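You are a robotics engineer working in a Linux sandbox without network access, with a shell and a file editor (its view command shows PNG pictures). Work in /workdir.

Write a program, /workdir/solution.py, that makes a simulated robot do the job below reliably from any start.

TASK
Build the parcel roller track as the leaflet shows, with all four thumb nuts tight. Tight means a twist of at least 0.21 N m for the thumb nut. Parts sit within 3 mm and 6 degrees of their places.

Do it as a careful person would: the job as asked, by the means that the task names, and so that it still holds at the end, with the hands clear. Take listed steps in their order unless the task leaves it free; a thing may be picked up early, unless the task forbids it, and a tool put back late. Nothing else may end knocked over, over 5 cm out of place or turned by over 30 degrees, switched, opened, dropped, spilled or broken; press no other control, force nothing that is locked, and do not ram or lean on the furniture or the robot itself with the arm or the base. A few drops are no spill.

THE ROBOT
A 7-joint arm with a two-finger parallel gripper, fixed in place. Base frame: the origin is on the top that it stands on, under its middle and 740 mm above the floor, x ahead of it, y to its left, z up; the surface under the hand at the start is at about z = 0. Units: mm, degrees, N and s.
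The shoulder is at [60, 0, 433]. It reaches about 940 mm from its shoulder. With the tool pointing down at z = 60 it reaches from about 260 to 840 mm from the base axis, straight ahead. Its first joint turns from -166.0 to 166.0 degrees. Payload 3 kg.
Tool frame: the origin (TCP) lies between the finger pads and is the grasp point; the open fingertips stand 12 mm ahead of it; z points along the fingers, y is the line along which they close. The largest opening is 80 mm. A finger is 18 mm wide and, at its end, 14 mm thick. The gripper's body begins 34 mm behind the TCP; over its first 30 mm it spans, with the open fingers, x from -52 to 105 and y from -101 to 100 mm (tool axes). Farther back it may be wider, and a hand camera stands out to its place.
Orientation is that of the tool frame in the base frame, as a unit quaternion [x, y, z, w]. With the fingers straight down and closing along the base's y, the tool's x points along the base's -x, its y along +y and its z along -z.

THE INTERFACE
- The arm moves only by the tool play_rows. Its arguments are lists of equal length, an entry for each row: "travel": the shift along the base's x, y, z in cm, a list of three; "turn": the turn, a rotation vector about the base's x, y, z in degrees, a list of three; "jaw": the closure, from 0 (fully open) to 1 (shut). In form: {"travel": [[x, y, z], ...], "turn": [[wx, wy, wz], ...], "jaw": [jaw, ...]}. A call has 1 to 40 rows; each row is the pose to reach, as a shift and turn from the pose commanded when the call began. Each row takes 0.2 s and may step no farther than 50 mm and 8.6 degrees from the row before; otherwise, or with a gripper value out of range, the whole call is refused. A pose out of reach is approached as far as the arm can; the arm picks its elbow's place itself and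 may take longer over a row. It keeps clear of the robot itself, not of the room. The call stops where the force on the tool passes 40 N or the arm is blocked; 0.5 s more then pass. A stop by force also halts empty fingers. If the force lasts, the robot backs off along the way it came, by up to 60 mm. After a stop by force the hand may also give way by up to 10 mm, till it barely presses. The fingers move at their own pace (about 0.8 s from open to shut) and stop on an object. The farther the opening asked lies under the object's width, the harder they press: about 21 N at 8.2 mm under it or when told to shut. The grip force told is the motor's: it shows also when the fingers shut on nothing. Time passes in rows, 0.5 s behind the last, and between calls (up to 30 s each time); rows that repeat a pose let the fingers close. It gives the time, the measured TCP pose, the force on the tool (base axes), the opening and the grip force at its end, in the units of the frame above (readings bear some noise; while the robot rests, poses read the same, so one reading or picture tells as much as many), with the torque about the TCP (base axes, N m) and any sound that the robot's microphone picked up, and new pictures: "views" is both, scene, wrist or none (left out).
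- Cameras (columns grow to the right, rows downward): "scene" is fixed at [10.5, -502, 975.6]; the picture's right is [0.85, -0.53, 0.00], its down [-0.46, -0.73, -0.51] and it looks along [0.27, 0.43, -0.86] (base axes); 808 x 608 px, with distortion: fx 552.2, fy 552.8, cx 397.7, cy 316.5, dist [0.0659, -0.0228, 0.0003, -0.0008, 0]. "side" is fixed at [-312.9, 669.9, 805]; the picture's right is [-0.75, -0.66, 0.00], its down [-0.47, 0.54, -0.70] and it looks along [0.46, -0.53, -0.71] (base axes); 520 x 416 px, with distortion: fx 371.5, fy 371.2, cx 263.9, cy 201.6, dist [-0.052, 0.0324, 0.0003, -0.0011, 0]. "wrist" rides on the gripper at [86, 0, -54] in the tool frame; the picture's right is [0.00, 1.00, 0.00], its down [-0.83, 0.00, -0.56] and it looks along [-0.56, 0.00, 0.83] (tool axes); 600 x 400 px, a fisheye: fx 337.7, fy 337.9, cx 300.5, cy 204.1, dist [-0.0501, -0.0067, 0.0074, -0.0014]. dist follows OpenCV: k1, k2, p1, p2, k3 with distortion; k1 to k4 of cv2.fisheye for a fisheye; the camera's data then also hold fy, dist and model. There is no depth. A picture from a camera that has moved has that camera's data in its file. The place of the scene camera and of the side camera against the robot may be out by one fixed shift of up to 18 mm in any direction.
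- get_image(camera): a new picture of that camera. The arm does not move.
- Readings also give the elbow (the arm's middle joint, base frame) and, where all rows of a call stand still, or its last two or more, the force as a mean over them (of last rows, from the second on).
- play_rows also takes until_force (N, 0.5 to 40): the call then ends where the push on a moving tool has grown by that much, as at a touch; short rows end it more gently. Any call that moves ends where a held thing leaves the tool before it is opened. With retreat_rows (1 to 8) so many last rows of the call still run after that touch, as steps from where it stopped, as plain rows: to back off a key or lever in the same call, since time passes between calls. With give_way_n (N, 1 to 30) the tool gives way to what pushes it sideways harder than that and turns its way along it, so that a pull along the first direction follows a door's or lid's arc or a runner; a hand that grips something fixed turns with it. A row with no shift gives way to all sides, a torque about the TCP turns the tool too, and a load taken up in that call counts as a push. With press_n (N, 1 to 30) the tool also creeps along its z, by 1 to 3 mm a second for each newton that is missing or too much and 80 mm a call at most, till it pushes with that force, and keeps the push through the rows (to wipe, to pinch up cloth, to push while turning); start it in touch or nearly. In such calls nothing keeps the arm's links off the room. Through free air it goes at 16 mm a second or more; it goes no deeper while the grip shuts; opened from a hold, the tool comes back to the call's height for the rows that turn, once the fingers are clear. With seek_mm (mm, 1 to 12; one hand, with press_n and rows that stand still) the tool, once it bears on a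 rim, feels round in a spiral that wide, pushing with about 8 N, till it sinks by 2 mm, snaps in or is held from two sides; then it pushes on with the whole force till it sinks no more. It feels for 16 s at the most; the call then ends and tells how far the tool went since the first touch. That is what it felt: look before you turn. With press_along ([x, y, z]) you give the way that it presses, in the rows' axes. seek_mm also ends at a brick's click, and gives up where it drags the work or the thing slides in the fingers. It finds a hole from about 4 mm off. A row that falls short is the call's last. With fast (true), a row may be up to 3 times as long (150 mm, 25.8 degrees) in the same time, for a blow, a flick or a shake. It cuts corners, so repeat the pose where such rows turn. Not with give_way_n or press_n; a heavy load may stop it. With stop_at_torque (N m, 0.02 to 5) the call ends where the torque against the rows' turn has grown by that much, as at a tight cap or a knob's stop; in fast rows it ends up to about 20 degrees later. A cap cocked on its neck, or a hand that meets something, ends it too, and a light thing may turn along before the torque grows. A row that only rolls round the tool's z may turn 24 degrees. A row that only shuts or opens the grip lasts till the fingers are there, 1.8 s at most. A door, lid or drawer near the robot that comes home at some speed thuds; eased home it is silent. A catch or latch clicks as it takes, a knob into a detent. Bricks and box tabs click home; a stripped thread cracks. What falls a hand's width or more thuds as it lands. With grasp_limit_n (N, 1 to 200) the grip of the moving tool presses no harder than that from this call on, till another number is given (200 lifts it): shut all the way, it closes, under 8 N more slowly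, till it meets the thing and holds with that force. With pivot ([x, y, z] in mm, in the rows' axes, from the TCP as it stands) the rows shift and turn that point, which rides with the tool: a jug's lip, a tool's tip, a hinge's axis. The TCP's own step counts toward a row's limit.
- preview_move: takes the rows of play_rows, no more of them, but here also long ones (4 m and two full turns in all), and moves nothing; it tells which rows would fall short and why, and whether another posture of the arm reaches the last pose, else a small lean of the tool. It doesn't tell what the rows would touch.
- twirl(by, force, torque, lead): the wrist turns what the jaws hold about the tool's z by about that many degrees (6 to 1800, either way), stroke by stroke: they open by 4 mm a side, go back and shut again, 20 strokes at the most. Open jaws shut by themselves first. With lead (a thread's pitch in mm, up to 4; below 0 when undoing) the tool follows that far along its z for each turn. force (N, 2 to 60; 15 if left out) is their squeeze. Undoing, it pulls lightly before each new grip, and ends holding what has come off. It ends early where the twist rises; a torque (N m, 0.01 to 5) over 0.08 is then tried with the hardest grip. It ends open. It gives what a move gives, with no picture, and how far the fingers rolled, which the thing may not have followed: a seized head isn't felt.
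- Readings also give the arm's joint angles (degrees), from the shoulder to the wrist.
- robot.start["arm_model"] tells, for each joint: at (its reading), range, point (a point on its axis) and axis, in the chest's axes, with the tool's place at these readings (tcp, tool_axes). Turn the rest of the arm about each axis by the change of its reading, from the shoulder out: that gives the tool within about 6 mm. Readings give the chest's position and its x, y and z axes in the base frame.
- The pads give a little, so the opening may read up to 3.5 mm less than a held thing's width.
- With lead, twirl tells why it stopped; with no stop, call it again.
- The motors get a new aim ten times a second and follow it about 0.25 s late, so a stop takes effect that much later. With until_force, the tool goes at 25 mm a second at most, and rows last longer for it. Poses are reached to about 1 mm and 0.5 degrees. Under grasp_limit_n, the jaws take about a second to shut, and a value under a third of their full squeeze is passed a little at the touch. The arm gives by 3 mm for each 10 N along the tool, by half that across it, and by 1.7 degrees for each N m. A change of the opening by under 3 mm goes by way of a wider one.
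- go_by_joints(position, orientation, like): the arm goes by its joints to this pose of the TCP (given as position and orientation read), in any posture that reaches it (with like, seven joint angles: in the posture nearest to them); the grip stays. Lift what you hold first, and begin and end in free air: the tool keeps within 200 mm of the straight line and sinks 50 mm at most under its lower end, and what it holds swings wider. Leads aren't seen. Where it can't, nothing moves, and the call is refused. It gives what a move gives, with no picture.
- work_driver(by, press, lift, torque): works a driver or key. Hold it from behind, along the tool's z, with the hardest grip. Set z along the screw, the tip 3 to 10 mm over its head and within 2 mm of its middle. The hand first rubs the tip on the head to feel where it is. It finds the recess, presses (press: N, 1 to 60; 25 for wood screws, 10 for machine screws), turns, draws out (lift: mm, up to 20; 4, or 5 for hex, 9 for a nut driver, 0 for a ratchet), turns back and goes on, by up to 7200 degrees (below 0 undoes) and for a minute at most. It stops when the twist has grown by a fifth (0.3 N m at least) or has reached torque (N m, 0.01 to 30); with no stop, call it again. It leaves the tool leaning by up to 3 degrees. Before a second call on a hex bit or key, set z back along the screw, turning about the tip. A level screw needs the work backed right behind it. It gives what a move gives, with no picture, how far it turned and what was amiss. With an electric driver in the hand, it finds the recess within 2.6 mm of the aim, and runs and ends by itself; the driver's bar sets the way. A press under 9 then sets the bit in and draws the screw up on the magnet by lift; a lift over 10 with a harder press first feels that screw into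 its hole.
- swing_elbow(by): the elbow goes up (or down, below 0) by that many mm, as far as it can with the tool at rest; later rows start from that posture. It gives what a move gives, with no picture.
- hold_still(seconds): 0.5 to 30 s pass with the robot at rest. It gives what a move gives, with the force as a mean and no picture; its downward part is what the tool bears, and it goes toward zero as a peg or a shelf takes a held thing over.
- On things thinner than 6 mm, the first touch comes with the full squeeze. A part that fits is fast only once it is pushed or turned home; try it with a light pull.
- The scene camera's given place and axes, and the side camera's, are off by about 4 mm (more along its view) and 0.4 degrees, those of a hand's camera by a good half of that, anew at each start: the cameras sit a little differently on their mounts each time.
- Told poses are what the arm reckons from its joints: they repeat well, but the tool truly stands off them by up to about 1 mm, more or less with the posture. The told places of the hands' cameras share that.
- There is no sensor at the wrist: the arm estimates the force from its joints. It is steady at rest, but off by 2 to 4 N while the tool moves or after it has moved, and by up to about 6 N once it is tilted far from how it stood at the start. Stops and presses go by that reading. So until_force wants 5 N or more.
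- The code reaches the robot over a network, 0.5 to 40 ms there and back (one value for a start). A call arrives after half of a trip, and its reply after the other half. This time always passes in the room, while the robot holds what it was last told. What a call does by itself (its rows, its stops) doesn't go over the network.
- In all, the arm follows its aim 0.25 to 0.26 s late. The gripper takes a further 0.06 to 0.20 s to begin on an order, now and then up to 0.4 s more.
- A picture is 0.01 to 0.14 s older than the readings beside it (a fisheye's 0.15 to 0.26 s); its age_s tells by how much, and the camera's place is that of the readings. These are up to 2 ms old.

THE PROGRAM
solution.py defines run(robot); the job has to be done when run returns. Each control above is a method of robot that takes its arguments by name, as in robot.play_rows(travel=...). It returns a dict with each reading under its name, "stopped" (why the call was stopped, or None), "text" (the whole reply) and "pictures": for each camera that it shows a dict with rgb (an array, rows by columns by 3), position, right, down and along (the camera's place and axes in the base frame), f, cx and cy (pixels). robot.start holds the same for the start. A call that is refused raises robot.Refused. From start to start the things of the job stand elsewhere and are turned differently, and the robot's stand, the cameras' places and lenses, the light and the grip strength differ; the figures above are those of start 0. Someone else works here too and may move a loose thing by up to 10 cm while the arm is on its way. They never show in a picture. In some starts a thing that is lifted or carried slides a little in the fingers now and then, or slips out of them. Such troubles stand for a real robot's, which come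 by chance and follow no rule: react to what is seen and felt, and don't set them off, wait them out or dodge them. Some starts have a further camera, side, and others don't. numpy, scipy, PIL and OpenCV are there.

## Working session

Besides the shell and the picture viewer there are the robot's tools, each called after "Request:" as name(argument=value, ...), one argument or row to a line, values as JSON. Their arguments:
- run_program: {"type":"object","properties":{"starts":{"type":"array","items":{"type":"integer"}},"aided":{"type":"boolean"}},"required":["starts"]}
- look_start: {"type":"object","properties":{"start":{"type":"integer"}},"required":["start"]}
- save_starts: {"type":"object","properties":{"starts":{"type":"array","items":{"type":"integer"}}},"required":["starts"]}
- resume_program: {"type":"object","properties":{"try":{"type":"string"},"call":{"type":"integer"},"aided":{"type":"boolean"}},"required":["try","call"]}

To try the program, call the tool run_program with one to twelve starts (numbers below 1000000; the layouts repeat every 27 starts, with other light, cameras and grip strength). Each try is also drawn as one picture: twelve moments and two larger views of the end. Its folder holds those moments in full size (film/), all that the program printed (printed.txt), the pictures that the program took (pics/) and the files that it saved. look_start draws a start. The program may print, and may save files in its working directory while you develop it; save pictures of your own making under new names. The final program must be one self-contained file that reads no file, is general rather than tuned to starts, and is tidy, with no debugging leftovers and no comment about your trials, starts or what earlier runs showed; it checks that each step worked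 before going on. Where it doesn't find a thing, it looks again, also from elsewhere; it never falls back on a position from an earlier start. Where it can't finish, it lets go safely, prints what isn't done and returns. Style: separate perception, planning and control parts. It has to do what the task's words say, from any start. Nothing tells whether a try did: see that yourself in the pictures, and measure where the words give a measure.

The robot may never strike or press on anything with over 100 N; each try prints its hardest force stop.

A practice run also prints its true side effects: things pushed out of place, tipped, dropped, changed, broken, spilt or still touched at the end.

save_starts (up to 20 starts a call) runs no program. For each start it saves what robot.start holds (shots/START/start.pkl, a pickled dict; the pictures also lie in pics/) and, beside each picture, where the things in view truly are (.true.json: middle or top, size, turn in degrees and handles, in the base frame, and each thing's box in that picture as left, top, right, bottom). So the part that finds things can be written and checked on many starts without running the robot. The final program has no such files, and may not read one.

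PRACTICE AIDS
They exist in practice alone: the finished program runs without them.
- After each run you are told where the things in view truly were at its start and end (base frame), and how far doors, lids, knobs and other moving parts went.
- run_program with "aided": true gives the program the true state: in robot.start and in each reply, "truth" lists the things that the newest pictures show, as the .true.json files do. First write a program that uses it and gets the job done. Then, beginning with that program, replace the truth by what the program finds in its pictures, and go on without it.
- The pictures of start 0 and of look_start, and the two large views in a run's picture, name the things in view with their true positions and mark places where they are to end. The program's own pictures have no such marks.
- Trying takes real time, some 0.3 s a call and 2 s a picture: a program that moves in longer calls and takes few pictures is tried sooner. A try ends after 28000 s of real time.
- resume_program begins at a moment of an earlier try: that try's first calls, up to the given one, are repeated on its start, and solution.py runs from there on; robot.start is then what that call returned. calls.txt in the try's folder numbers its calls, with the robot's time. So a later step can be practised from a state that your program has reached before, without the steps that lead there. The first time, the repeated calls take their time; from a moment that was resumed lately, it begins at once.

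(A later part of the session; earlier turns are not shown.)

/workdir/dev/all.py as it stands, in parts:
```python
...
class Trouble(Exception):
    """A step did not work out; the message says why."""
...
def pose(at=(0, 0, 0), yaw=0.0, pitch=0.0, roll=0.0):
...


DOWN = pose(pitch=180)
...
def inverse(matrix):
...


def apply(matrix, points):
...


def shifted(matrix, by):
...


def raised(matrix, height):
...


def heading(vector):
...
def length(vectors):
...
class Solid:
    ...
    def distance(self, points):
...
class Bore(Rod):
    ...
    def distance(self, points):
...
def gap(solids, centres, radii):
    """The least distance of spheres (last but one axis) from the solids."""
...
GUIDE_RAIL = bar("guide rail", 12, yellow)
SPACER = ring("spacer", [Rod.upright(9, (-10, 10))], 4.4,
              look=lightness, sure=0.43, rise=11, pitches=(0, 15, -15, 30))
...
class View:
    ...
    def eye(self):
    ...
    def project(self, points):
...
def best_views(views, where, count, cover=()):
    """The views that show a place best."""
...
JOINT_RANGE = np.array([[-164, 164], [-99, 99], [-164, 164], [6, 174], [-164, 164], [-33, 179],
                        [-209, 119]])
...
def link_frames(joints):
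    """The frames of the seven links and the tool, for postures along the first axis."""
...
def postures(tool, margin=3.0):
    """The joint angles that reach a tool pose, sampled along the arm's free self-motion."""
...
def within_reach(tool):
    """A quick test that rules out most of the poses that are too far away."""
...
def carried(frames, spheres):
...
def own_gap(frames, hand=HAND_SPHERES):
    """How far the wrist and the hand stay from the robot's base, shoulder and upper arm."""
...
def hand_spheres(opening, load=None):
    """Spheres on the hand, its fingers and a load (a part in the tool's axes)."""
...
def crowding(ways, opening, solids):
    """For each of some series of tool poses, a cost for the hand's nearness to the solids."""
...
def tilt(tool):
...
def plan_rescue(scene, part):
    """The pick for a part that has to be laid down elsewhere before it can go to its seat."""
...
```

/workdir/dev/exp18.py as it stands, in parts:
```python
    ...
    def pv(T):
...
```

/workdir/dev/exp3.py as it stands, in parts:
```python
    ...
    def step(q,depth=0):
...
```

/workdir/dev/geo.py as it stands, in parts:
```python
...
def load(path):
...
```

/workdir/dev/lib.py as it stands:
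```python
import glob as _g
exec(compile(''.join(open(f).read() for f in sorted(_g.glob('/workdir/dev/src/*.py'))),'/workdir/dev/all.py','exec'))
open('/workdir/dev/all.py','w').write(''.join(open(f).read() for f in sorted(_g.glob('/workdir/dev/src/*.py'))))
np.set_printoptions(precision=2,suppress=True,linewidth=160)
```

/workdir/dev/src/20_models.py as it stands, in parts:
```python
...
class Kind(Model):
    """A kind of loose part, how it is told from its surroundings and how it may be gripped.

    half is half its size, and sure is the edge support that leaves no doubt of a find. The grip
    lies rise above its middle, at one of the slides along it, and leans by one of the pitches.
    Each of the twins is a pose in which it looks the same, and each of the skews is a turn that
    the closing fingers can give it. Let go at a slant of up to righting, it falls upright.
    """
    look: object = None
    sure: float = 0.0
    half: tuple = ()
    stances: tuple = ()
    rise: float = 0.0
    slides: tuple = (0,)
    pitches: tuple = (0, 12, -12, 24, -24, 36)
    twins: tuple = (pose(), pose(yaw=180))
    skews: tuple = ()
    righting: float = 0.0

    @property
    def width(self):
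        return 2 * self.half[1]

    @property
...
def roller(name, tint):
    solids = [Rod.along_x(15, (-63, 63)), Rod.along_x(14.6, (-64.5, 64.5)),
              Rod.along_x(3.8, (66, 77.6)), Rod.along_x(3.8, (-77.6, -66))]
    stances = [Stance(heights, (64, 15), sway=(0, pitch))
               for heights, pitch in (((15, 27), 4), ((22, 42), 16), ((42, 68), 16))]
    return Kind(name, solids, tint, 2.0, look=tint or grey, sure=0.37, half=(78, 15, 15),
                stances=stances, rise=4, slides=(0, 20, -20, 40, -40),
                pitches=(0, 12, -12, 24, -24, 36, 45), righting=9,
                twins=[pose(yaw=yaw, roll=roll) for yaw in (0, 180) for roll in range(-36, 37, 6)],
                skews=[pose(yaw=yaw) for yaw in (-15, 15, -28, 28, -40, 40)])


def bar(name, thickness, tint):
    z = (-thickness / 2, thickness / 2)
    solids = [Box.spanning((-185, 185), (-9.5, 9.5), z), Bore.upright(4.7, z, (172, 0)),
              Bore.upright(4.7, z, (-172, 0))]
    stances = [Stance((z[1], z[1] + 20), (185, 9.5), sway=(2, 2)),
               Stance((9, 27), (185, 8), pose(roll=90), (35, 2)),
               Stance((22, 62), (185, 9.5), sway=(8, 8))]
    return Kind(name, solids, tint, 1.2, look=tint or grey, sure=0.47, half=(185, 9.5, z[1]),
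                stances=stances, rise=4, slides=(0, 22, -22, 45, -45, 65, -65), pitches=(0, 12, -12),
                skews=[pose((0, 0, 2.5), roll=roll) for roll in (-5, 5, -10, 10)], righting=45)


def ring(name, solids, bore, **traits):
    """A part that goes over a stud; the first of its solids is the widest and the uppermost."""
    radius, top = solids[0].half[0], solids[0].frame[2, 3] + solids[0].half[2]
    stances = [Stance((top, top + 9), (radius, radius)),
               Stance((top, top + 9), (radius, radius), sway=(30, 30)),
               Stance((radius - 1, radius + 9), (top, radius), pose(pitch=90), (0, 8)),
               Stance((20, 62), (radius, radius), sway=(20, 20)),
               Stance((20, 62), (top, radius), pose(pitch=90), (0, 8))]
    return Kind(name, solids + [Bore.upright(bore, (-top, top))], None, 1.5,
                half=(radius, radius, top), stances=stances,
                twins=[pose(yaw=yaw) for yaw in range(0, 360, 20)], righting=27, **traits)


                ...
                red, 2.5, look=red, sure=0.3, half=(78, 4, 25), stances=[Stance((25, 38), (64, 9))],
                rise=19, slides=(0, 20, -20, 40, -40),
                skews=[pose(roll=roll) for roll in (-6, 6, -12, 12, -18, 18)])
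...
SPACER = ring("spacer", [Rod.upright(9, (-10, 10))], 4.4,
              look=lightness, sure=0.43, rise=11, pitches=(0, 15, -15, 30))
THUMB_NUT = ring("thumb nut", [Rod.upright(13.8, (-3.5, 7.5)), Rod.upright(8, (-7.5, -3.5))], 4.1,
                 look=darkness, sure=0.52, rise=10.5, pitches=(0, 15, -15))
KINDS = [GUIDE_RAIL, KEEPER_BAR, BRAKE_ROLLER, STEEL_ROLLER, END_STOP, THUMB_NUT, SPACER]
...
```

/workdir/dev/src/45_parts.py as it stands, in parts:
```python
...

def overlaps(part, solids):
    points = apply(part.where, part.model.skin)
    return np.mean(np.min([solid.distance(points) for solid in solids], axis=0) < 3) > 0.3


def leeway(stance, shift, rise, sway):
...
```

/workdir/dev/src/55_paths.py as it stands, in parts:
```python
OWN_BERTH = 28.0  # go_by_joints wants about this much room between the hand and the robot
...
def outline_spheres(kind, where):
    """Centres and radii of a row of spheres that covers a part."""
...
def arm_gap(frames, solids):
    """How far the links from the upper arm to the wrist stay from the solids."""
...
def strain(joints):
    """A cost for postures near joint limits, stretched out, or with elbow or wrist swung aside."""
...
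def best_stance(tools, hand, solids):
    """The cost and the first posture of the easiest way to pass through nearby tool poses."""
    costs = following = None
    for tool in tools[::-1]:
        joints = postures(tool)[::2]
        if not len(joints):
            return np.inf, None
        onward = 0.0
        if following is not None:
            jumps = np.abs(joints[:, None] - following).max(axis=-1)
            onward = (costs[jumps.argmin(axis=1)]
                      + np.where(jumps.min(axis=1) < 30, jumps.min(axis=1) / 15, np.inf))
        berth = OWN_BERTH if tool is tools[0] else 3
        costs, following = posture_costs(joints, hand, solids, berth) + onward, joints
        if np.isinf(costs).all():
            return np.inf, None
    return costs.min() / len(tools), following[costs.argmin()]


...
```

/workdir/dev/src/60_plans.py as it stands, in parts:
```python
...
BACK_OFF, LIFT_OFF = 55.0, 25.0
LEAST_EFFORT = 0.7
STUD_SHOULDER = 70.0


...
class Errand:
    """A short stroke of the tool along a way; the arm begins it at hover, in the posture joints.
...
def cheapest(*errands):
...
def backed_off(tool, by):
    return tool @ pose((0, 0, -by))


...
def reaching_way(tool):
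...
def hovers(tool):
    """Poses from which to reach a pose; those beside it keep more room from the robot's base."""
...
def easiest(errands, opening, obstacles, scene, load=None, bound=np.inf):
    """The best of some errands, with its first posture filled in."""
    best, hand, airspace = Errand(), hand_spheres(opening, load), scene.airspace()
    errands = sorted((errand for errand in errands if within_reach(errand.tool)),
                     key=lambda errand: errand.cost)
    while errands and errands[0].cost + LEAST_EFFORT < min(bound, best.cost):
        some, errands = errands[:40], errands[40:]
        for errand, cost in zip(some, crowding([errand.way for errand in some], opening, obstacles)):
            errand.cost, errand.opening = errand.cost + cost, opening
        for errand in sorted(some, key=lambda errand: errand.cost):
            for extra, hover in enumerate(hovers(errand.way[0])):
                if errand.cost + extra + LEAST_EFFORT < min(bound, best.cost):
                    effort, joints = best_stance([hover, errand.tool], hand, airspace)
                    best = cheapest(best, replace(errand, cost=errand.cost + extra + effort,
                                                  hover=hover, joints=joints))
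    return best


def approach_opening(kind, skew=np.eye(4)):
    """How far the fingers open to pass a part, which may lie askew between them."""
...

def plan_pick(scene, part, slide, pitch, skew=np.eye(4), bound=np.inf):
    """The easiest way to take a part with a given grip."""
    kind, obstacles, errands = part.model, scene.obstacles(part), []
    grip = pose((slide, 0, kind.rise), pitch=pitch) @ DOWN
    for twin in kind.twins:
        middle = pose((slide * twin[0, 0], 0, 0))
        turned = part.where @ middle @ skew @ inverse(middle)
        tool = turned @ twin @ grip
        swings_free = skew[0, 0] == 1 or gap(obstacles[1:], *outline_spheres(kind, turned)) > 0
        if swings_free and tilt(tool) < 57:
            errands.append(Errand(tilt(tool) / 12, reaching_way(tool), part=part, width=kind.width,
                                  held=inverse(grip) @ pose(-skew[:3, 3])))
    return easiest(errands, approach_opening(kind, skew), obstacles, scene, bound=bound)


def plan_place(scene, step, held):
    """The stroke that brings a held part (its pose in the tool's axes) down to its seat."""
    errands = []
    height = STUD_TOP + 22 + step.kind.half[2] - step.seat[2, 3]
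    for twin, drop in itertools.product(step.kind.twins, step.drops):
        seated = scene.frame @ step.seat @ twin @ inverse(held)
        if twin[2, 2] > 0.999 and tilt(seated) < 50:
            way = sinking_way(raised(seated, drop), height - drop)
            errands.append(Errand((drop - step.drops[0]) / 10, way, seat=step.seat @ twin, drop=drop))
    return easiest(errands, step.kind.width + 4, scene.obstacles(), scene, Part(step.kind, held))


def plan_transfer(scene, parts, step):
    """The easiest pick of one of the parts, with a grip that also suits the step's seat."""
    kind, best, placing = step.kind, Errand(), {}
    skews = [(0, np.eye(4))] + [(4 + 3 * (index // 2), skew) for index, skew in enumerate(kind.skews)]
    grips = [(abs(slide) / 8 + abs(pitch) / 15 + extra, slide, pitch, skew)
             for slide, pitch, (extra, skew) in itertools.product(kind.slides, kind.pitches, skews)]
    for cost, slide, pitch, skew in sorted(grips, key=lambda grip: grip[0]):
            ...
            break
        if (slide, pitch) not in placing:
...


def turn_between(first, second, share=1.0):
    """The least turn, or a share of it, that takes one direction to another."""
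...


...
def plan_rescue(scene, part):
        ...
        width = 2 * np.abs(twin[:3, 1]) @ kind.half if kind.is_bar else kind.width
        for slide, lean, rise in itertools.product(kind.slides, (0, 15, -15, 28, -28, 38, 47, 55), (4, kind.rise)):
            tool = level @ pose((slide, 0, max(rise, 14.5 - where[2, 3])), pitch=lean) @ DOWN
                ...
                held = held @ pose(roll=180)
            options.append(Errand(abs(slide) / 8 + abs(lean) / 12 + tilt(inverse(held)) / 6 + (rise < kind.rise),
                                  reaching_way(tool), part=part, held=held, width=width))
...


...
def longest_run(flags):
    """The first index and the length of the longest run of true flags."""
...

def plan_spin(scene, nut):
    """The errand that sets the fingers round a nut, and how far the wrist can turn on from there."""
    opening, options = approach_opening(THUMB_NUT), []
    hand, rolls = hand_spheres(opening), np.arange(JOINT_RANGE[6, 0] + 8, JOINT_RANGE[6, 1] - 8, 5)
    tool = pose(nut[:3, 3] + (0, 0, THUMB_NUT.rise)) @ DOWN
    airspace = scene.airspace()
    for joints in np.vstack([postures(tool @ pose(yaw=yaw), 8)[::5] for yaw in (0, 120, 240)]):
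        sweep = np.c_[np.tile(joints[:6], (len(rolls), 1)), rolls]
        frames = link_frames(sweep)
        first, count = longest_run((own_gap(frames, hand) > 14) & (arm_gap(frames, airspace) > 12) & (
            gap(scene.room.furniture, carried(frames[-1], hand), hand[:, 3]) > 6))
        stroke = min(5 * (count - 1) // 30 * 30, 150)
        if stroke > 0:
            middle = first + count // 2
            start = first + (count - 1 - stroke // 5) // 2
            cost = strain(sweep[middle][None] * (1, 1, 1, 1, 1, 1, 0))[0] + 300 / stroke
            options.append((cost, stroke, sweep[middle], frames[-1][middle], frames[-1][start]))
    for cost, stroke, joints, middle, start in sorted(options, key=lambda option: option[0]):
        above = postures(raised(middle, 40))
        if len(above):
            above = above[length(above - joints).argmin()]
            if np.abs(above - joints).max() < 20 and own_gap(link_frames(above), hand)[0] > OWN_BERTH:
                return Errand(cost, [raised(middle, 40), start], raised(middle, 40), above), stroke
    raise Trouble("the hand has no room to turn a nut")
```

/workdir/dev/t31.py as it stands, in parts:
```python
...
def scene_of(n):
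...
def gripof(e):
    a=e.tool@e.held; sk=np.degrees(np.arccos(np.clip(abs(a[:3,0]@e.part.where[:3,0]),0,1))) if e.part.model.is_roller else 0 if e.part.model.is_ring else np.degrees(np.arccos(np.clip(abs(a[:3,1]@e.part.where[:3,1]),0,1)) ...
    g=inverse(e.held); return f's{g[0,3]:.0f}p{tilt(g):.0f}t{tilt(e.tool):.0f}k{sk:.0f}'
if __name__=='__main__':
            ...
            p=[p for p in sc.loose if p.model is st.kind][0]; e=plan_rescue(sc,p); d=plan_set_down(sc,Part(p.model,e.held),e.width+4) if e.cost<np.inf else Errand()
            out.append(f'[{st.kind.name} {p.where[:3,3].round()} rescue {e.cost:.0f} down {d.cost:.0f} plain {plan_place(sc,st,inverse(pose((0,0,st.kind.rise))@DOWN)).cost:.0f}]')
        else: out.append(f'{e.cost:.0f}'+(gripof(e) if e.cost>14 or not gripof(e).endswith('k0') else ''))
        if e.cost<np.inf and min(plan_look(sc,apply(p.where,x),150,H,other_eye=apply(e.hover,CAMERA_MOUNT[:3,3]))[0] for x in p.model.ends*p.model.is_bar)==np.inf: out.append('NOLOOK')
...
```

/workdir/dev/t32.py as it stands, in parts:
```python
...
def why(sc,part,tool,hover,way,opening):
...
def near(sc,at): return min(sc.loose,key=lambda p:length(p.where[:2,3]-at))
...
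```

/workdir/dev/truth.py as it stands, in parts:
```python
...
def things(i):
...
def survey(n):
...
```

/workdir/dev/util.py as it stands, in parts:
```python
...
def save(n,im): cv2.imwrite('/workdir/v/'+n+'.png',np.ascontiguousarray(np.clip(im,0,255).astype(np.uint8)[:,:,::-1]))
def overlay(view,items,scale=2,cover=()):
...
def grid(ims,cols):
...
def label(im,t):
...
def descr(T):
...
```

Request:
run_program(
  starts=[0],
)

```text
start 0: the program ran to its end; ended at 20 s after 230 calls; force stops 0; side effects: none; picture: runs/034_start0/film.png
truly, at the start (base frame, mm): track frame middle [315.0, 135.0, 45.0], turned -90.0 degrees; steel roller middle [93.0, 267.0, 15.0], turned 166.0 degrees; steel roller middle [260.0, 450.0, 23.0], turned 0.0 degrees; steel roller middle [65.0, 454.0, 15.0], turned -20.0 degrees; steel roller middle [360.0, 450.0, 23.0], turned 0.0 degrees; brake roller middle [460.0, 450.0, 23.0], turned 0.0 degrees; steel roller middle [410.0, 450.0, 23.0], turned 0.0 degrees; brake roller middle [606.0, 499.0, 15.0], turned 113.0 degrees; end stop middle [335.0, 590.0, 33.0], turned -90.0 degrees; keeper bar middle [370.0, -92.0, 20.0], turned 0.0 degrees; guide rail middle [370.0, -176.0, 24.0], turned 0.0 degrees; keeper bar middle [370.0, -134.0, 20.0], turned 0.0 degrees; guide rail middle [370.0, -218.0, 24.0], turned 0.0 degrees; spacer middle [612.0, -312.0, 10.0], turned 106.0 degrees; spacer middle [144.0, -360.0, 10.0], turned -75.0 degrees; spacer middle [347.0, -298.0, 18.0], turned 135.0 degrees
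truly, at the end (base frame, mm): track frame middle [315.0, 135.0, 45.0], turned -90.0 degrees; steel roller middle [93.0, 267.0, 15.0], turned 166.0 degrees; steel roller middle [260.0, 450.0, 23.0], turned 0.0 degrees; steel roller middle [65.0, 454.0, 15.0], turned -20.0 degrees; steel roller middle [360.0, 450.0, 23.0], turned 0.0 degrees; brake roller middle [460.0, 450.0, 23.0], turned 0.0 degrees; steel roller middle [410.0, 450.0, 23.0], turned 0.0 degrees; brake roller middle [606.0, 499.0, 15.0], turned 113.0 degrees; end stop middle [335.0, 590.0, 33.0], turned -90.0 degrees; keeper bar middle [370.0, -92.0, 20.0], turned 0.0 degrees; guide rail middle [370.0, -176.0, 24.0], turned 0.0 degrees; keeper bar middle [370.0, -134.0, 20.0], turned 0.0 degrees; guide rail middle [370.0, -218.0, 24.0], turned 0.0 degrees; spacer middle [612.0, -312.0, 10.0], turned 106.0 degrees; spacer middle [144.0, -360.0, 10.0], turned -75.0 degrees; spacer middle [347.0, -298.0, 18.0], turned 135.0 degrees
{'stopped': None, 'text': "would fall short: row 1 (row 1: the arm would meet the robot's body; short by 51.0 mm and 34.0 degrees; no clear posture reaches the last pose from here)", 'would fall short': "row 1 (row 1: the arm would meet the robot's body; short by 51.0 mm and 34.0 degrees; no clear posture reaches the last pose from here)"}
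```

```bash
cd /workdir/dev; cat > t35.py <<'E'
from util import *
D=json.load(open('/workdir/runs/034_start0/pv.json')); H=hand_spheres(36)
import re,collections
print(collections.Counter(re.sub(r'[-\d.]+','#',t) for _,t in D).most_common())
last=None
for T,t in D:
    T=np.array(T); J=postures(T); o=own_gap(link_frames(J),H).max() if len(J) else -99
    key=tuple(T[:3,3]); 
    if key!=last: print('\n',key); last=key
    c='ok' if 'short' not in t or 'none' in t else 'no' if 'no clear' in t else 'alt'
    print(f'{heading(T[:3,0]):.0f}/{tilt(T):.0f}:{o:.0f}{c}',end=' ')
E
python3 t35.py
```

```text
[("would fall short: row # (row #: the arm would meet the robot's body; short by # mm and # degrees; no clear posture reaches the last pose from here; it does with the tool turned by [#, #, #] degrees about the base axes)", 82), ("would fall short: row # (row #: the arm would meet the robot's body; short by # mm and # degrees; no clear posture reaches the last pose from here)", 69), ('every row is in reach', 50), ("would fall short: row # (row #: the arm would meet the robot's body; short by # mm and # degrees; another posture of the arm reaches the last pose)", 15), ('would fall short: row # (row #: joint #, # at its end (# is at the shoulder); short by # mm and # degrees; no clear posture reaches the last pose from here)', 4), ('would fall short: row # (row #: joint #, # at its end (# is at the shoulder); short by # mm and # degrees; no clear posture reaches the last pose from here; it does with the tool turned by [#, #, #] degrees about the base axes)', 2)]

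 (np.float64(212.0), np.float64(38.0), np.float64(94.0))
180/0:-27no -165/0:-33no -150/0:-26no -135/0:-8no -120/0:7no -105/0:-11no -90/0:-23no -75/0:-27no -60/0:-22no -45/0:-8no -30/0:9no -15/0:27alt -0/0:22no 15/0:13alt 30/0:-0no 45/0:-10alt 60/0:-13no 75/0:-11no 90/0:-23no 105/0:-27no 120/0:-22no 135/0:-8no 150/0:9no 165/0:-11no 
 (np.float64(215.0), np.float64(-1.0), np.float64(94.0))
180/0:-35no -165/0:-28no -150/0:-10no -135/0:6no -120/0:-11no -105/0:-24no -90/0:-29no -75/0:-24no -60/0:-11no -45/0:7no -30/0:26alt -15/0:21no -0/0:12alt 15/0:-1no 30/0:-11alt 45/0:-15no 60/0:-11no 75/0:-24no 90/0:-29no 105/0:-24no 120/0:-11no 135/0:7no 150/0:-11no 165/0:-28no 
 (np.float64(174.0), np.float64(146.0), np.float64(94.0))
180/0:13alt -165/0:5alt -150/0:-1no -135/0:-6no -120/0:-9no -105/0:-11no -90/0:-10no -75/0:-11no -60/0:-9no -45/0:-6no -30/0:-1no -15/0:5no -0/0:13alt 15/0:5alt 30/0:-1alt 45/0:-6no 60/0:-9no 75/0:-11no 90/0:-10no 105/0:-11no 120/0:-9no 135/0:-6no 150/0:-1no 165/0:5no 
 (np.float64(31.0), np.float64(-142.0), np.float64(18.0))
-135/0:-36no 45/0:-36no -135/20:-41no 45/20:-41no -135/35:-40no 45/35:-40no -135/45:-33no 45/45:-33no -135/55:-25no 45/55:-25no -110/0:-36no 70/0:-36no -110/20:-23no 70/20:-27no -110/35:-9no 70/35:-12no -110/45:-0alt 70/45:-0ok -110/55:8ok 70/55:4ok -90/0:-26no 90/0:-34no -90/20:-24no 90/20:-27no -90/35:-7no 90/35:-14no -90/45:5ok 90/45:0ok -90/55:17ok 90/55:4ok -70/0:-36no 110/0:-36no -70/20:-23no 110/20:-27no -70/35:-9no 110/35:-12no -70/45:-0ok 110/45:-0alt -70/55:8ok 110/55:4ok -45/0:-45no 135/0:-36no -45/20:-41no 135/20:-41no -45/35:-40no 135/35:-40no -45/45:-33no 135/45:-33no -45/55:-25no 135/55:-25no 
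 (np.float64(112.0), np.float64(-149.0), np.float64(21.0))
-135/0:-33no 45/0:-33no -135/20:-38no 45/20:-38no -135/35:-33no 45/35:-33no -135/45:-26no 45/45:-26no -135/55:-20no 45/55:-20no -110/0:-33no 70/0:-33no -110/20:-16no 70/20:-16no -110/35:-2no 70/35:-2no -110/45:5ok 70/45:3ok -110/55:13ok 70/55:10ok -90/0:-29no 90/0:-37no -90/20:-17no 90/20:-16no -90/35:0ok 90/35:-2ok -90/45:12ok 90/45:3ok -90/55:24ok 90/55:10ok -70/0:-29no 110/0:-37no -70/20:-16no 110/20:-16no -70/35:0no 110/35:-2ok -70/45:12ok 110/45:3ok -70/55:23ok 110/55:10ok -45/0:-33no 135/0:-37no -45/20:-19no 135/20:-19no -45/35:-6no 135/35:-6alt -45/45:2ok 135/45:2ok -45/55:10ok 135/55:10ok 
 (np.float64(85.0), np.float64(-162.0), np.float64(18.0))
-135/0:-36no 45/0:-36no -135/20:-33no 45/20:-33no -135/35:-20no 45/35:-20no -135/45:-13no 45/45:-13no -135/55:-6no 45/55:-6no -110/0:-24no 70/0:-34no -110/20:-3no 70/20:-19no -110/35:11ok 70/35:-5ok -110/45:19ok 70/45:3ok -110/55:26ok 70/55:16ok -90/0:-26no 90/0:-34no -90/20:-4no 90/20:-19no -90/35:13ok 90/35:-5ok -90/45:25ok 90/45:3ok -90/55:37ok 90/55:16ok -70/0:-24no 110/0:-34no -70/20:-3no 110/20:-19no -70/35:13ok 110/35:-5ok -70/45:25ok 110/45:3ok -70/55:32ok 110/55:16ok -45/0:-36no 135/0:-36no -45/20:-24no 135/20:-24no -45/35:-11no 135/35:-11no -45/45:-3ok 135/45:-3alt -45/55:5ok 135/55:5ok 
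```

```bash
cd /workdir/dev
python3 - <<'E'
s=open('src/20_models.py').read()
s=s.replace('''The grip
    lies rise above its middle, at one of the slides along it, and leans by one of the pitches.''','''The grip
    lies one of the rises above its middle and one of the slides along it, and leans by a pitch.''')
s=s.replace("    rise: float = 0.0\n","    rises: tuple = ()\n")
s=s.replace("stances=stances, rise=4, slides=(0, 20, -20, 40, -40),","stances=stances, rises=(4, 7.5), slides=(0, 22, -22, 43, -43),")
s=s.replace("stances=stances, rise=4, slides=(0, 22, -22, 45, -45, 65, -65)","stances=stances, rises=(4, 6.5), slides=(0, 22, -22, 45, -45, 65, -65)")
s=s.replace("skews=[pose((0, 0, 2.5), roll=roll) for roll in (-5, 5, -10, 10)]","skews=[pose(roll=roll) for roll in (-5, 5, -10, 10)]")
s=s.replace("rise=19, slides","rises=(19,), slides")
s=s.replace("rise=11, pitches=(0, 15, -15, 30))","rises=(11,))").replace("rise=10.5, pitches=(0, 15, -15))","rises=(10.5,))")
s=s.replace("half=(radius, radius, top), stances=stances,","half=(radius, radius, top), stances=stances, pitches=(0, 15, -15, 28, 38, 47, -38, -47),")
s=s.replace("    pitches: tuple = (0, 12, -12, 24, -24, 36)\n","    pitches: tuple = (0, 12, -12, 24, -24, 36, 45)\n").replace("pitches=(0, 12, -12, 24, -24, 36, 45), righting=9,","righting=9,")
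open('src/20_models.py','w').write(s)

s=open('src/55_paths.py').read()
s=s.replace("berth = OWN_BERTH if tool is tools[0] else 3","berth = OWN_BERTH if tool is tools[0] else -1")
open('src/55_paths.py','w').write(s)

s=open('src/60_plans.py').read()
a=s.index('def plan_pick'); b=s.index('def plan_place')
s=s[:a]+'''def plan_pick(scene, part, grip, skew, bound):
    """The easiest way to take a part with a grip (the tool's pose in the part's axes)."""
    kind, obstacles, errands = part.model, scene.obstacles(part), []
    for end in (1, -1):
        middle = pose((end * grip[0, 3], 0, 0))
        turned = part.where @ middle @ skew @ inverse(middle)
        if skew[0, 0] == 1 or gap(obstacles[1:], *outline_spheres(kind, turned)) > 0:
            tools = [turned @ twin @ grip for twin in kind.twins if twin[0, 0] * end > 0]
            errands += [Errand(tilt(tool) / 12, reaching_way(tool)) for tool in tools
                        if tilt(tool) < 57 and within_reach(tool)]
    pick = easiest(errands, approach_opening(kind, skew), obstacles, scene, bound=bound)
    return replace(pick, part=part, held=inverse(grip), width=kind.width)


'''+s[b:]
a=s.index('def plan_transfer'); b=s.index('def turn_between')
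s=s[:a]+'''def grips(kind):
    """The (cost, grip, skew) of each way to hold a part, the plainest first."""
    skews = [(0, np.eye(4))] + [(4 + 3 * (index // 2), skew) for index, skew in enumerate(kind.skews)]
    found = [(abs(slide) / 8 + abs(pitch) / 15 + (rise - kind.rises[0]) + extra,
              pose((slide, 0, rise), pitch=pitch) @ DOWN, skew) for slide, pitch, rise, (extra, skew)
             in itertools.product(kind.slides, kind.pitches, kind.rises, skews)]
    return sorted(found, key=lambda option: option[0])


def plan_transfer(scene, parts, step):
    """The easiest pick of one of the parts, if possible with a grip that suits the seat too."""
    best, placing = Errand(), {}
    for cost, grip, skew in grips(step.kind):
        least = cost + min(placing.values(), default=0)
        if least + 1.5 >= best.cost:
            break
        pick = Errand()
        for part in parts:
            pick = cheapest(pick, plan_pick(scene, part, grip, skew, min(pick.cost, best.cost - least)))
        if pick.part:
            if grip.tobytes() not in placing:
                placing[grip.tobytes()] = min(plan_place(scene, step, pick.held).cost, REGRIP_COST)
            best = cheapest(best, replace(pick, cost=pick.cost + cost + placing[grip.tobytes()]))
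    return best


'''+s[b:]
s=s.replace("LEAST_EFFORT = 0.7\n","LEAST_EFFORT, REGRIP_COST = 0.7, 25.0\n")
s=s.replace('''    errands = sorted((errand for errand in errands if within_reach(errand.tool)),
                     key=lambda errand: errand.cost)
''','''    errands = sorted(errands, key=lambda errand: errand.cost)
''')
s=s.replace("(4, kind.rise))","(4, kind.rises[0]))").replace("(rise < kind.rise)","(rise < kind.rises[0])").replace("THUMB_NUT.rise)","THUMB_NUT.rises[0])")
s=s.replace('''    return tool @ pose((0, 0, -by))''','''    return shifted(tool, -by * tool[:3, 2])''')
a=s.index('def plan_spin')
s=s[:a]+'''def plan_spin(scene, nut):
    """The errand that sets the fingers round a nut, and how far the wrist can turn on from there."""
    hand, options = hand_spheres(NUT_OPENING), []
    rolls = np.arange(JOINT_RANGE[6, 0] + 8, JOINT_RANGE[6, 1] - 8, 3)
    tool = pose(nut[:3, 3] + (0, 0, THUMB_NUT.rises[0])) @ DOWN
    airspace = scene.airspace()
    for joints in np.vstack([postures(tool @ pose(yaw=yaw), 8)[::5] for yaw in (0, 120, 240)]):
        sweep = np.c_[np.tile(joints[:6], (len(rolls), 1)), rolls]
        frames = link_frames(sweep)
        own = own_gap(frames, hand)
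        free = (arm_gap(frames, airspace) > 12) & (
            gap(scene.room.furniture, carried(frames[-1], hand), hand[:, 3]) > 6)
        for berth in (14, 6, 0):
            first, count = longest_run(free & (own > berth))
            stroke = min(3 * (count - 1) // 30 * 30, 150)
            if stroke > 0:
                middle = first + count // 2
                cost = strain(np.r_[joints[:6], 0][None])[0] + 300 / stroke + (14 - berth) / 2
                options.append((cost, stroke, sweep[middle], frames[-1][middle]))
    for cost, stroke, joints, middle in sorted(options, key=lambda option: option[0]):
        for hover in hovers(raised(middle, 40)):
            above = postures(hover)
            above = above[np.argsort(length(above - joints))[:1]]
            if (len(above) and np.abs(above - joints).max() < 25
                    and own_gap(link_frames(above), hand)[0] > OWN_BERTH):
                way = [raised(middle, 40), middle, middle @ pose(yaw=-stroke / 2)]
                return Errand(cost, way, hover, above[0], NUT_OPENING), stroke
    raise Trouble("the hand has no room to turn a nut")


'''
s=s.replace("STUD_SHOULDER = 70.0\n","STUD_SHOULDER, NUT_OPENING = 70.0, 35.0\n")
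open('src/60_plans.py','w').write(s)
s=open('t31.py').read()
s=s.replace("st.kind.rise)","st.kind.rises[0])").replace("f's{g[0,3]:.0f}p","f's{g[0,3]:.0f}r{g[2,3]:.0f}p").replace("e.cost>14","e.cost>17")
open('t31.py','w').write(s)
E
export OMP_NUM_THREADS=1 OPENBLAS_NUM_THREADS=1; python3 t27.py 77 | tail -3; (timeout 500 python3 t31.py 2 5 8 9 12 > /tmp/a.txt 2>&1 &) ; timeout 500 python3 t31.py 13 14 17 22 23 > /tmp/b.txt 2>&1; sleep 25; cat /tmp/a.txt /tmp/b.txt
```

```text
77 67,57 | 77,73 | 51,44 | 64,61,59,54,45*8 | 47 | 70,68,68,63 | 67*4,60S1,58S1,55S2 24
2 7 31s0r8p0t13k0 8 21s0r8p0t30k0 9 13 14 6 10 8 2 2 10 4 7 2 1/150 1/150 8/60 4/150 24s
5 1 2 4 10 11 11 11 6 30s-0r4p0t0k0 7 1 1 13 7 26s-0r4p0t5k0 3 1/150 1/150 11/NONE 6/150 23s
8 1 1 5 5 11 9 [steel roller [385. 772.  15.] rescue inf down inf plain 10] 4 8 10 2 3 7 4 5 2 1/150 1/150 5/150 [thumb nut [  85. -162.    8.] rescue 14 down 2 plain 1]/150 25s
9 1 3 8 9 11 14 12 6 10 7 1 1 13 5 6 2 1/150 1/150 11/NONE 4/150 15s
12 1 1 5 7 11 11 10 16s0r19p12t22k18 5 7 1 2 7 4 4 3 1/150 1/150 6/150 5/150 19s
13 1 2 3 35s43r8p0t12k0 10 11 10 8 6 5 1 1 5 4 3 2 1/150 1/150 6/150 4/150 24s
14 1 2 3 18s43r8p0t24k0 9 11 10 5 5 5 1 2 9 [spacer [495.  17.  11.] rescue 15 down 20 plain 0] 6 3 1/150 1/150 4/150 1/150 22s
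17 4 5 4 3 13 15 13 1 9 9 4 14 3 [spacer [ 591. -175.   10.] rescue 9 down 1 plain 0] 3 7 3/150 9/NONE [thumb nut [  32. -140.    8.] rescue inf down inf plain 0]/150 [thumb nut [ 594. -250.    8.] rescue 10 down 2 plain 0]/150 45s
22 1 2 5 5 10 11 11 4 10 8 3 3 8 [spacer [ 112. -149.   10.] rescue inf down inf plain 2] 5 2 1/150 1/150 5/90 6/150 26s
23 1 1 4 10 11 11 11 5 11 27s-0r6p0t16k10 1 1 6 [spacer [235.  16.   5.] rescue inf down inf plain 1] 4 3 1/150 1/150 6/120 4/150 19s
```

```bash
cd /workdir/dev; cat > t36.py <<'E'
from t32 import *
for n,at in ((17,(591,-175)),(14,(495,17)),(22,(112,-149)),(17,(32,-140))):
    sc=scene_of(54+n); p=near(sc,np.array(at)); k=p.model
    sc.loose=[q for q in sc.loose if q.model.is_ring or q.model is GUIDE_RAIL]
    print(n,k.name,descr(p.where),k.pitches)
    e=plan_rescue(sc,p)
    if e.way: print('rescue',descr(inverse(e.held)),tilt(e.tool),heading(e.tool[:3,2]))
    for pi in (28,38,47,-47):
        rows=[]
        for tw in k.twins:
            T=p.where@tw@pose((0,0,k.rises[0]),pitch=pi)@DOWN; w=reaching_way(T); J=postures(T)
            c=crowding([w],approach_opening(k),sc.obstacles(p))[0]; o=own_gap(link_frames(J),hand_spheres(30)).max() if len(J) else -99
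            rows.append((min(c,50)-min(o,10),round(heading(T[:3,2])),round(c,1),why(sc,p,T,w[0],w,approach_opening(k))))
        print(' ',pi,min(rows)[1:])
for nm,w,si,s in pickle.load(open(f'inv77.pkl','rb')):
    if nm=='spacer': print(descr(w),si,s)
E
python3 t36.py
```

```text
17 spacer [ 591.   -175.     10.     -0.01    0.     -0.  ] (0, 15, -15, 28, 38, 47, -38, -47)
rescue [  -0.   -0.   11. -160.   28.  180.] 27.999999999999982 19.98757624922045
  28 (-160, np.float64(inf), 'furn0:-63.8 ground:7.2 | own401 arm-130 / own374 arm-106')
  38 (-40, np.float64(2.4), 'furn0:1.2 ground:7.2 | own253 arm2 / own293 arm4')
  47 (20, np.float64(0.0), 'ground:7.5 guide rail[ 320. -168.   24.]:11.1 | own239 arm48 / own254 arm-14')
  -47 (-160, np.float64(inf), 'furn0:-107.8 ground:-25.9 | own455 arm-203 / own423 arm-165')
14 spacer [494.78  16.67  10.99  90.87  88.72   1.08] (0, 15, -15, 28, 38, 47, -38, -47)
rescue [-11.    -0.    -0.25 180.    76.28 180.  ] 15.000000000000018 89.78768294854015
  28 (-118, np.float64(inf), 'ground:-101.8 furn4:-26.8 | own297 arm-90 / own274 arm-112')
  38 (-128, np.float64(inf), 'ground:-105.5 furn4:-26.9 | own322 arm-98 / own291 arm-118')
  47 (-137, np.float64(inf), 'ground:-108.5 furn4:-25.8 | reach / own308 arm-124')
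  -47 (-137, np.float64(inf), 'ground:-108.5 furn4:-9.2 | reach / own334 arm-127')
22 spacer [ 112.   -149.     10.     -0.06    0.     -0.  ] (0, 15, -15, 28, 38, 47, -38, -47)
  28 (120, np.float64(0.0), 'ground:7.2 guide rail[ 370. -118.   24.]:13.8 | own19 arm96 / own-8 arm22')
  38 (100, np.float64(0.0), 'ground:7.2 spacer[ 158. -211.   10.]:14.9 | own36 arm73 / own-0 arm4')
  47 (80, np.float64(0.0), 'ground:7.5 spacer[ 158. -211.   10.]:15.7 | own42 arm48 / own4 arm-14')
  -47 (80, np.float64(inf), 'ground:-25.9 spacer[ 158. -211.   10.]:15.7 | own42 arm69 / own14 arm6')
17 thumb nut [  31.57 -140.03    7.5    -0.01   -0.     -0.  ] (0, 15, -15, 28, 38, 47, -38, -47)
  28 (120, np.float64(0.9), 'ground:4.2 guide rail[ 320. -126.   24.]:17.0 | own1 arm93 / own-26 arm19')
  38 (80, np.float64(0.9), 'ground:4.2 guide rail[ 320. -168.   24.]:19.0 | own23 arm70 / own-10 arm1')
  47 (80, np.float64(0.8), 'ground:4.5 guide rail[ 320. -168.   24.]:18.0 | own32 arm45 / own1 arm-17')
  -47 (100, np.float64(inf), 'ground:-28.9 guide rail[ 320. -168.   24.]:5.7 | own32 arm66 / own6 arm3')
[ 270.49 -246.75   13.19   -0.22   -0.     -0.  ] 0 0.6662397947570581
[ 334.83 -220.48   11.29   -0.23    0.85   -0.33] 1 0.6018659578021772
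[ 337.31 -269.33   10.92   -0.23    1.09   -1.97] 1 0.5794720996978177
[234.7   16.18   4.66  89.71  87.79  -0.32] 2 0.553354852760404
```

```bash
cd /workdir/dev; cat t27.py t28.py; ls -la inv68.pkl inv77.pkl; export OMP_NUM_THREADS=1; python3 t27.py 68
```

```text
from truth import *
import sys
R=pickle.load(open('rooms2.pkl','rb'))
STOCK={GUIDE_RAIL:2,KEEPER_BAR:2,BRAKE_ROLLER:2,STEEL_ROLLER:5,END_STOP:1,THUMB_NUT:4,SPACER:4}
for n in map(int,sys.argv[1:]):
    _,vs=survey(n); room=Room(*R[n][:2]); F=R[n][2]; tp=true_parts(n%27); t=time.time()
    work=placed(FRAME.solids,F); known=work+OWN_BASE; out=[]; allp=[]
    for k,c in STOCK.items():
        extra=[Box.spanning((130,200),(-68,68),(0,75)).moved(F)] if k is END_STOP else []
        ps=find_parts(k,c,room.table,TABLE_HALF,vs,room.cover+work,known+extra); allp+=ps
        known=known+[s for p in ps for s in p.solids]; o=[]
        for p in ps:
            d=min([length(p.where[:3,3]-q.where[:3,3]) for q in tp if q.model is k]+[99])
            o.append(f'{p.support*100:.0f}'+(f'*{d:.0f}' if 4<d<40 else '')+('' if p.stance is k.stances[0] else f'S{k.stances.index(p.stance)}'))
        out.append(','.join(o)+(' MISSING' if len(ps)<c else ''))
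    print(n,' | '.join(out),round(time.time()-t),flush=True)
    pickle.dump([(p.model.name,p.where,p.model.stances.index(p.stance),p.support) for p in allp],open(f'inv{n}.pkl','wb'))
from truth import *
import sys
R=pickle.load(open('rooms2.pkl','rb')); ims=[]
def show(n,k,si,at,sc=3,size=(380,300),nv=2):
    _,vs=survey(n); room=Room(*R[n][:2]); F=R[n][2]; st=k.stances[si]
    g=guesses(k,st,room.table,TABLE_HALF,vs,room.cover)
    i=min(range(len(g)),key=lambda i:length(g[i][:2,3]-at)); w=g[i]; p=Part(k,w,st); bv=views_of(p,vs,room.cover)
    p=examine(p,bv,room.cover,np.ptp(st.heights)/2); print(n,k.name,'rank',i,descr(w),descr(p.where),round(p.support,2),round(likeness(p,bv,room.cover),2))
    for end in ((-172,172) if k.is_bar else (0,)):
        W=p.where@pose((end,0,0))
        for v in best_views(vs,W,nv,room.cover):
            u=v.project(W[:3,3]); im=overlay(v,[(k,p.where)],sc); ims.append(label(cv2.getRectSubPix(im,size,tuple(map(float,sc*u))),n))
if __name__=='__main__':
    for t in things(7):
        if t['name']=='steel roller': print(t['centre'],t['yaw'],t['tilt'],t['foot_top_z'])
    at=[p for p in true_parts(7) if p.model is STEEL_ROLLER and abs(p.where[0,0])>.9][0].where[:2,3]
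    for si in (0,1): show(61,STEEL_ROLLER,si,at,2)
    show(77,SPACER,1,(216,-221),6,nv=3); show(77,SPACER,2,(216,-221),6,nv=3)
    show(80,GUIDE_RAIL,1,(411,-347),5)
    save('a',grid(ims,5))
-rw-r--r-- 1 agent agent 3716 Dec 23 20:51 inv68.pkl
-rw-r--r-- 1 agent agent 3716 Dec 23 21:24 inv77.pkl
68 63,56 | 66,65 | 45,43 | 43,43,42,41*8,40*5 | 38 | 62,60,57,56 | 57,54,46S1,45S2 22
```

```bash
cd /workdir/dev; python3 - <<'E'
s=open('src/45_parts.py').read()
s=s.replace('''def overlaps(part, solids):
    points = apply(part.where, part.model.skin)
    return np.mean(np.min([solid.distance(points) for solid in solids], axis=0) < 3) > 0.3
''','''def overlaps(part, solids):
    """Whether much of a part lies in the solids or right under them."""
    points = apply(part.where, part.model.skin) + np.outer((0, 7, 14), (0, 0, 1))[:, None]
    return np.mean(np.min([solid.distance(points) for solid in solids], axis=(0, 1)) < 3) > 0.3
''')
open('src/45_parts.py','w').write(s)
E
export OMP_NUM_THREADS=1 OPENBLAS_NUM_THREADS=1; (python3 t27.py $(seq 54 67) > /tmp/a.txt 2>&1 &) ; python3 t27.py $(seq 68 80) > /tmp/b.txt 2>&1; sleep 25; cat /tmp/a.txt /tmp/b.txt
```

```text
54 59,57 | 65,64 | 42,42 | 48,47,46,45,39 | 39 | 70,68,66,66 | 62,53,51,46 18
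55 69,66 | 65,64 | 43,42 | 57,54,54,51,49*6 | 51 | 74,72,70,68 | 68,62,59,57 18
56 54,53 | 54,50 | 50*5,47 | 48,48,44,44,44*5 | 45*5 | 65,61,61,58 | 63,51,49,46 17
57 58,57 | 61,58 | 56,49 | 56,54,53,52,51 | 40 | 73,72,71,70 | 66,59,59,55 17
58 61,57 | 68,65 | 49,40 | 52,51,51,44,42 | 49 | 68,67,67,66 | 64,55,55,51 17
59 65,59 | 76,74 | 53,53 | 57,57,55,53,51 | 42 | 75,73,72,67 | 62,60,54,54 16
60 62,56*6 | 60*9,58*9 | 51*4,41 | 56,54,52,51,51 | 48 | 71,70,70,69 | 59,59,58,56 17
61 61,53 | 63,59 | 45,44 | 56,54,53,53,48 | 48 | 71,70,66,66 | 65,60,55,54 16
62 64,56 | 64,63 | 43,43 | 58,56,56,51,46 | 42 | 71,69,66,61 | 60,57,56,53 17
63 62,60 | 63,59 | 51,46 | 51,50,48,47,46 | 45 | 70,69,68,66 | 59,56,56,54 16
64 62,58 | 59,57 | 50,43 | 55,52,49,48,47 | 44 | 68,64,64,61 | 63,61,59,54 16
65 55,52 | 62,59 | 47,46 | 49,46,45,43,39*9 | 36 | 63,62,61,57 | 60,59,48,46 16
66 65,64 | 65,64 | 53,52 | 56,50,50,49,45*5 | 47 | 72,71,70,69 | 61,57,54,50 16
67 71,64 | 70,68 | 58,54 | 62,62,60,60,53 | 47 | 75,75,72,71 | 61,61,60,56 16
68 63,56 | 66,65 | 45,43 | 43,43,42,41*8,40*5 | 38 | 62,60,57,56 | 58S3,54,46S1,43 29
69 69,62 | 66,65 | 48*6,45 | 56,55,54,52,52 | 51 | 72,71,69,67 | 62,58,58,58 17
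70 62,59 | 68,65 | 51,46 | 55,55,54,53,53 | 43 | 68,68,64,64 | 60,55,54,53 17
71 55,49 | 64,60 | 43,42 | 45,44,44,43*4,43 | 37 | 63,62,60,58 | 54,51,48,46 17
72 70,59 | 68,67 | 54,48 | 57,55,55,55,53 | 49 | 73,71,69,69 | 66,58,53,53 17
73 55,50 | 60,58 | 46,44 | 48,45,44,44,39*8 | 36 | 62,60,60,60 | 51,49,45,43 17
74 64,56 | 58,55 | 49,47*6 | 57,56*4,55,52,48 | 44*5 | 66,65,64,64 | 56,54,52,52 17
75 60,59 | 64,63 | 53,50 | 57,56,55,51,51 | 45 | 73,73,59,58 | 64,59,58,53 17
76 52,50 | 62,55 | 44,41 | 47,46,46,45*5,40 | 39 | 59,58,57,55 | 51*4,48,47,47 16
77 67,57 | 77,73 | 51,44 | 64,61,59,54,45*8 | 47 | 70,68,68,63 | 67*4,60S1,58S1,55*4S2 22
78 71,63 | 65,64 | 48,43 | 55,55,54,51,50 | 43 | 68S1,68,67S1,51S1 | 69,65,60,60 27
79 66,52 | 61,60 | 44,41 | 54,52,52,51*4,47 | 46 | 68,67,66,64 | 67,64,63,54 16
80 54S1,53 | 60,58 | 49,44 | 48,48,48,47,40 | 38 | 68,67,66,59 | 53,52,52,52 20
```

```bash
cd /workdir/dev; python3 - <<'E'
from truth import *
for n in (23,14):
    for t in things(n):
        if t['name'] in('spacer','thumb nut'): print(n,t['name'],t['centre'],t.get('tilt'))
    for nm,w,si,s in pickle.load(open(f'inv{n+54}.pkl','rb')):
        if nm=='spacer': print('   ',descr(w),si,round(s,2))
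ims=[]
for n in (77,68):
    room,vs=survey(n)
    for nm,w,si,s in pickle.load(open(f'inv{n}.pkl','rb')):
        if nm=='spacer':
            for v in best_views(vs,w,1,room.cover):
                u=v.project(w[:3,3]); im=overlay(v,[(SPACER,w)],4); ims.append(label(cv2.getRectSubPix(im,(330,300),tuple(map(float,4*u))),f'{n} {w[:3,3].round()}'))
save('a',grid(ims,4))
E
```

```text
23 spacer [216.0, -221.0, 8.0] 90
23 spacer [273.0, -248.0, 10.0] 0
23 spacer [339.0, -270.0, 10.0] 0
    [ 270.49 -246.75   13.19   -0.22   -0.     -0.  ] 0 0.67
    [ 334.83 -220.48   11.29   -0.23    0.85   -0.33] 1 0.6
    [ 337.31 -269.33   10.92   -0.23    1.09   -1.97] 1 0.58
    [ 214.22 -220.19   11.66 -170.5    89.43  105.59] 2 0.55
14 spacer [334.0, -156.0, 18.0] 0
14 spacer [194.0, -157.0, 10.0] 0
14 spacer [274.0, -255.0, 10.0] 0
    [ 385.53 -166.63   18.03    0.02    0.64    0.9 ] 3 0.58
    [ 332.33 -155.34   17.67    0.02    0.     -0.  ] 0 0.54
    [ 193.69 -157.03   11.11    0.04   -0.45   -1.23] 1 0.46
    [ 273.73 -254.     11.53    0.02    0.      0.  ] 0 0.43
```

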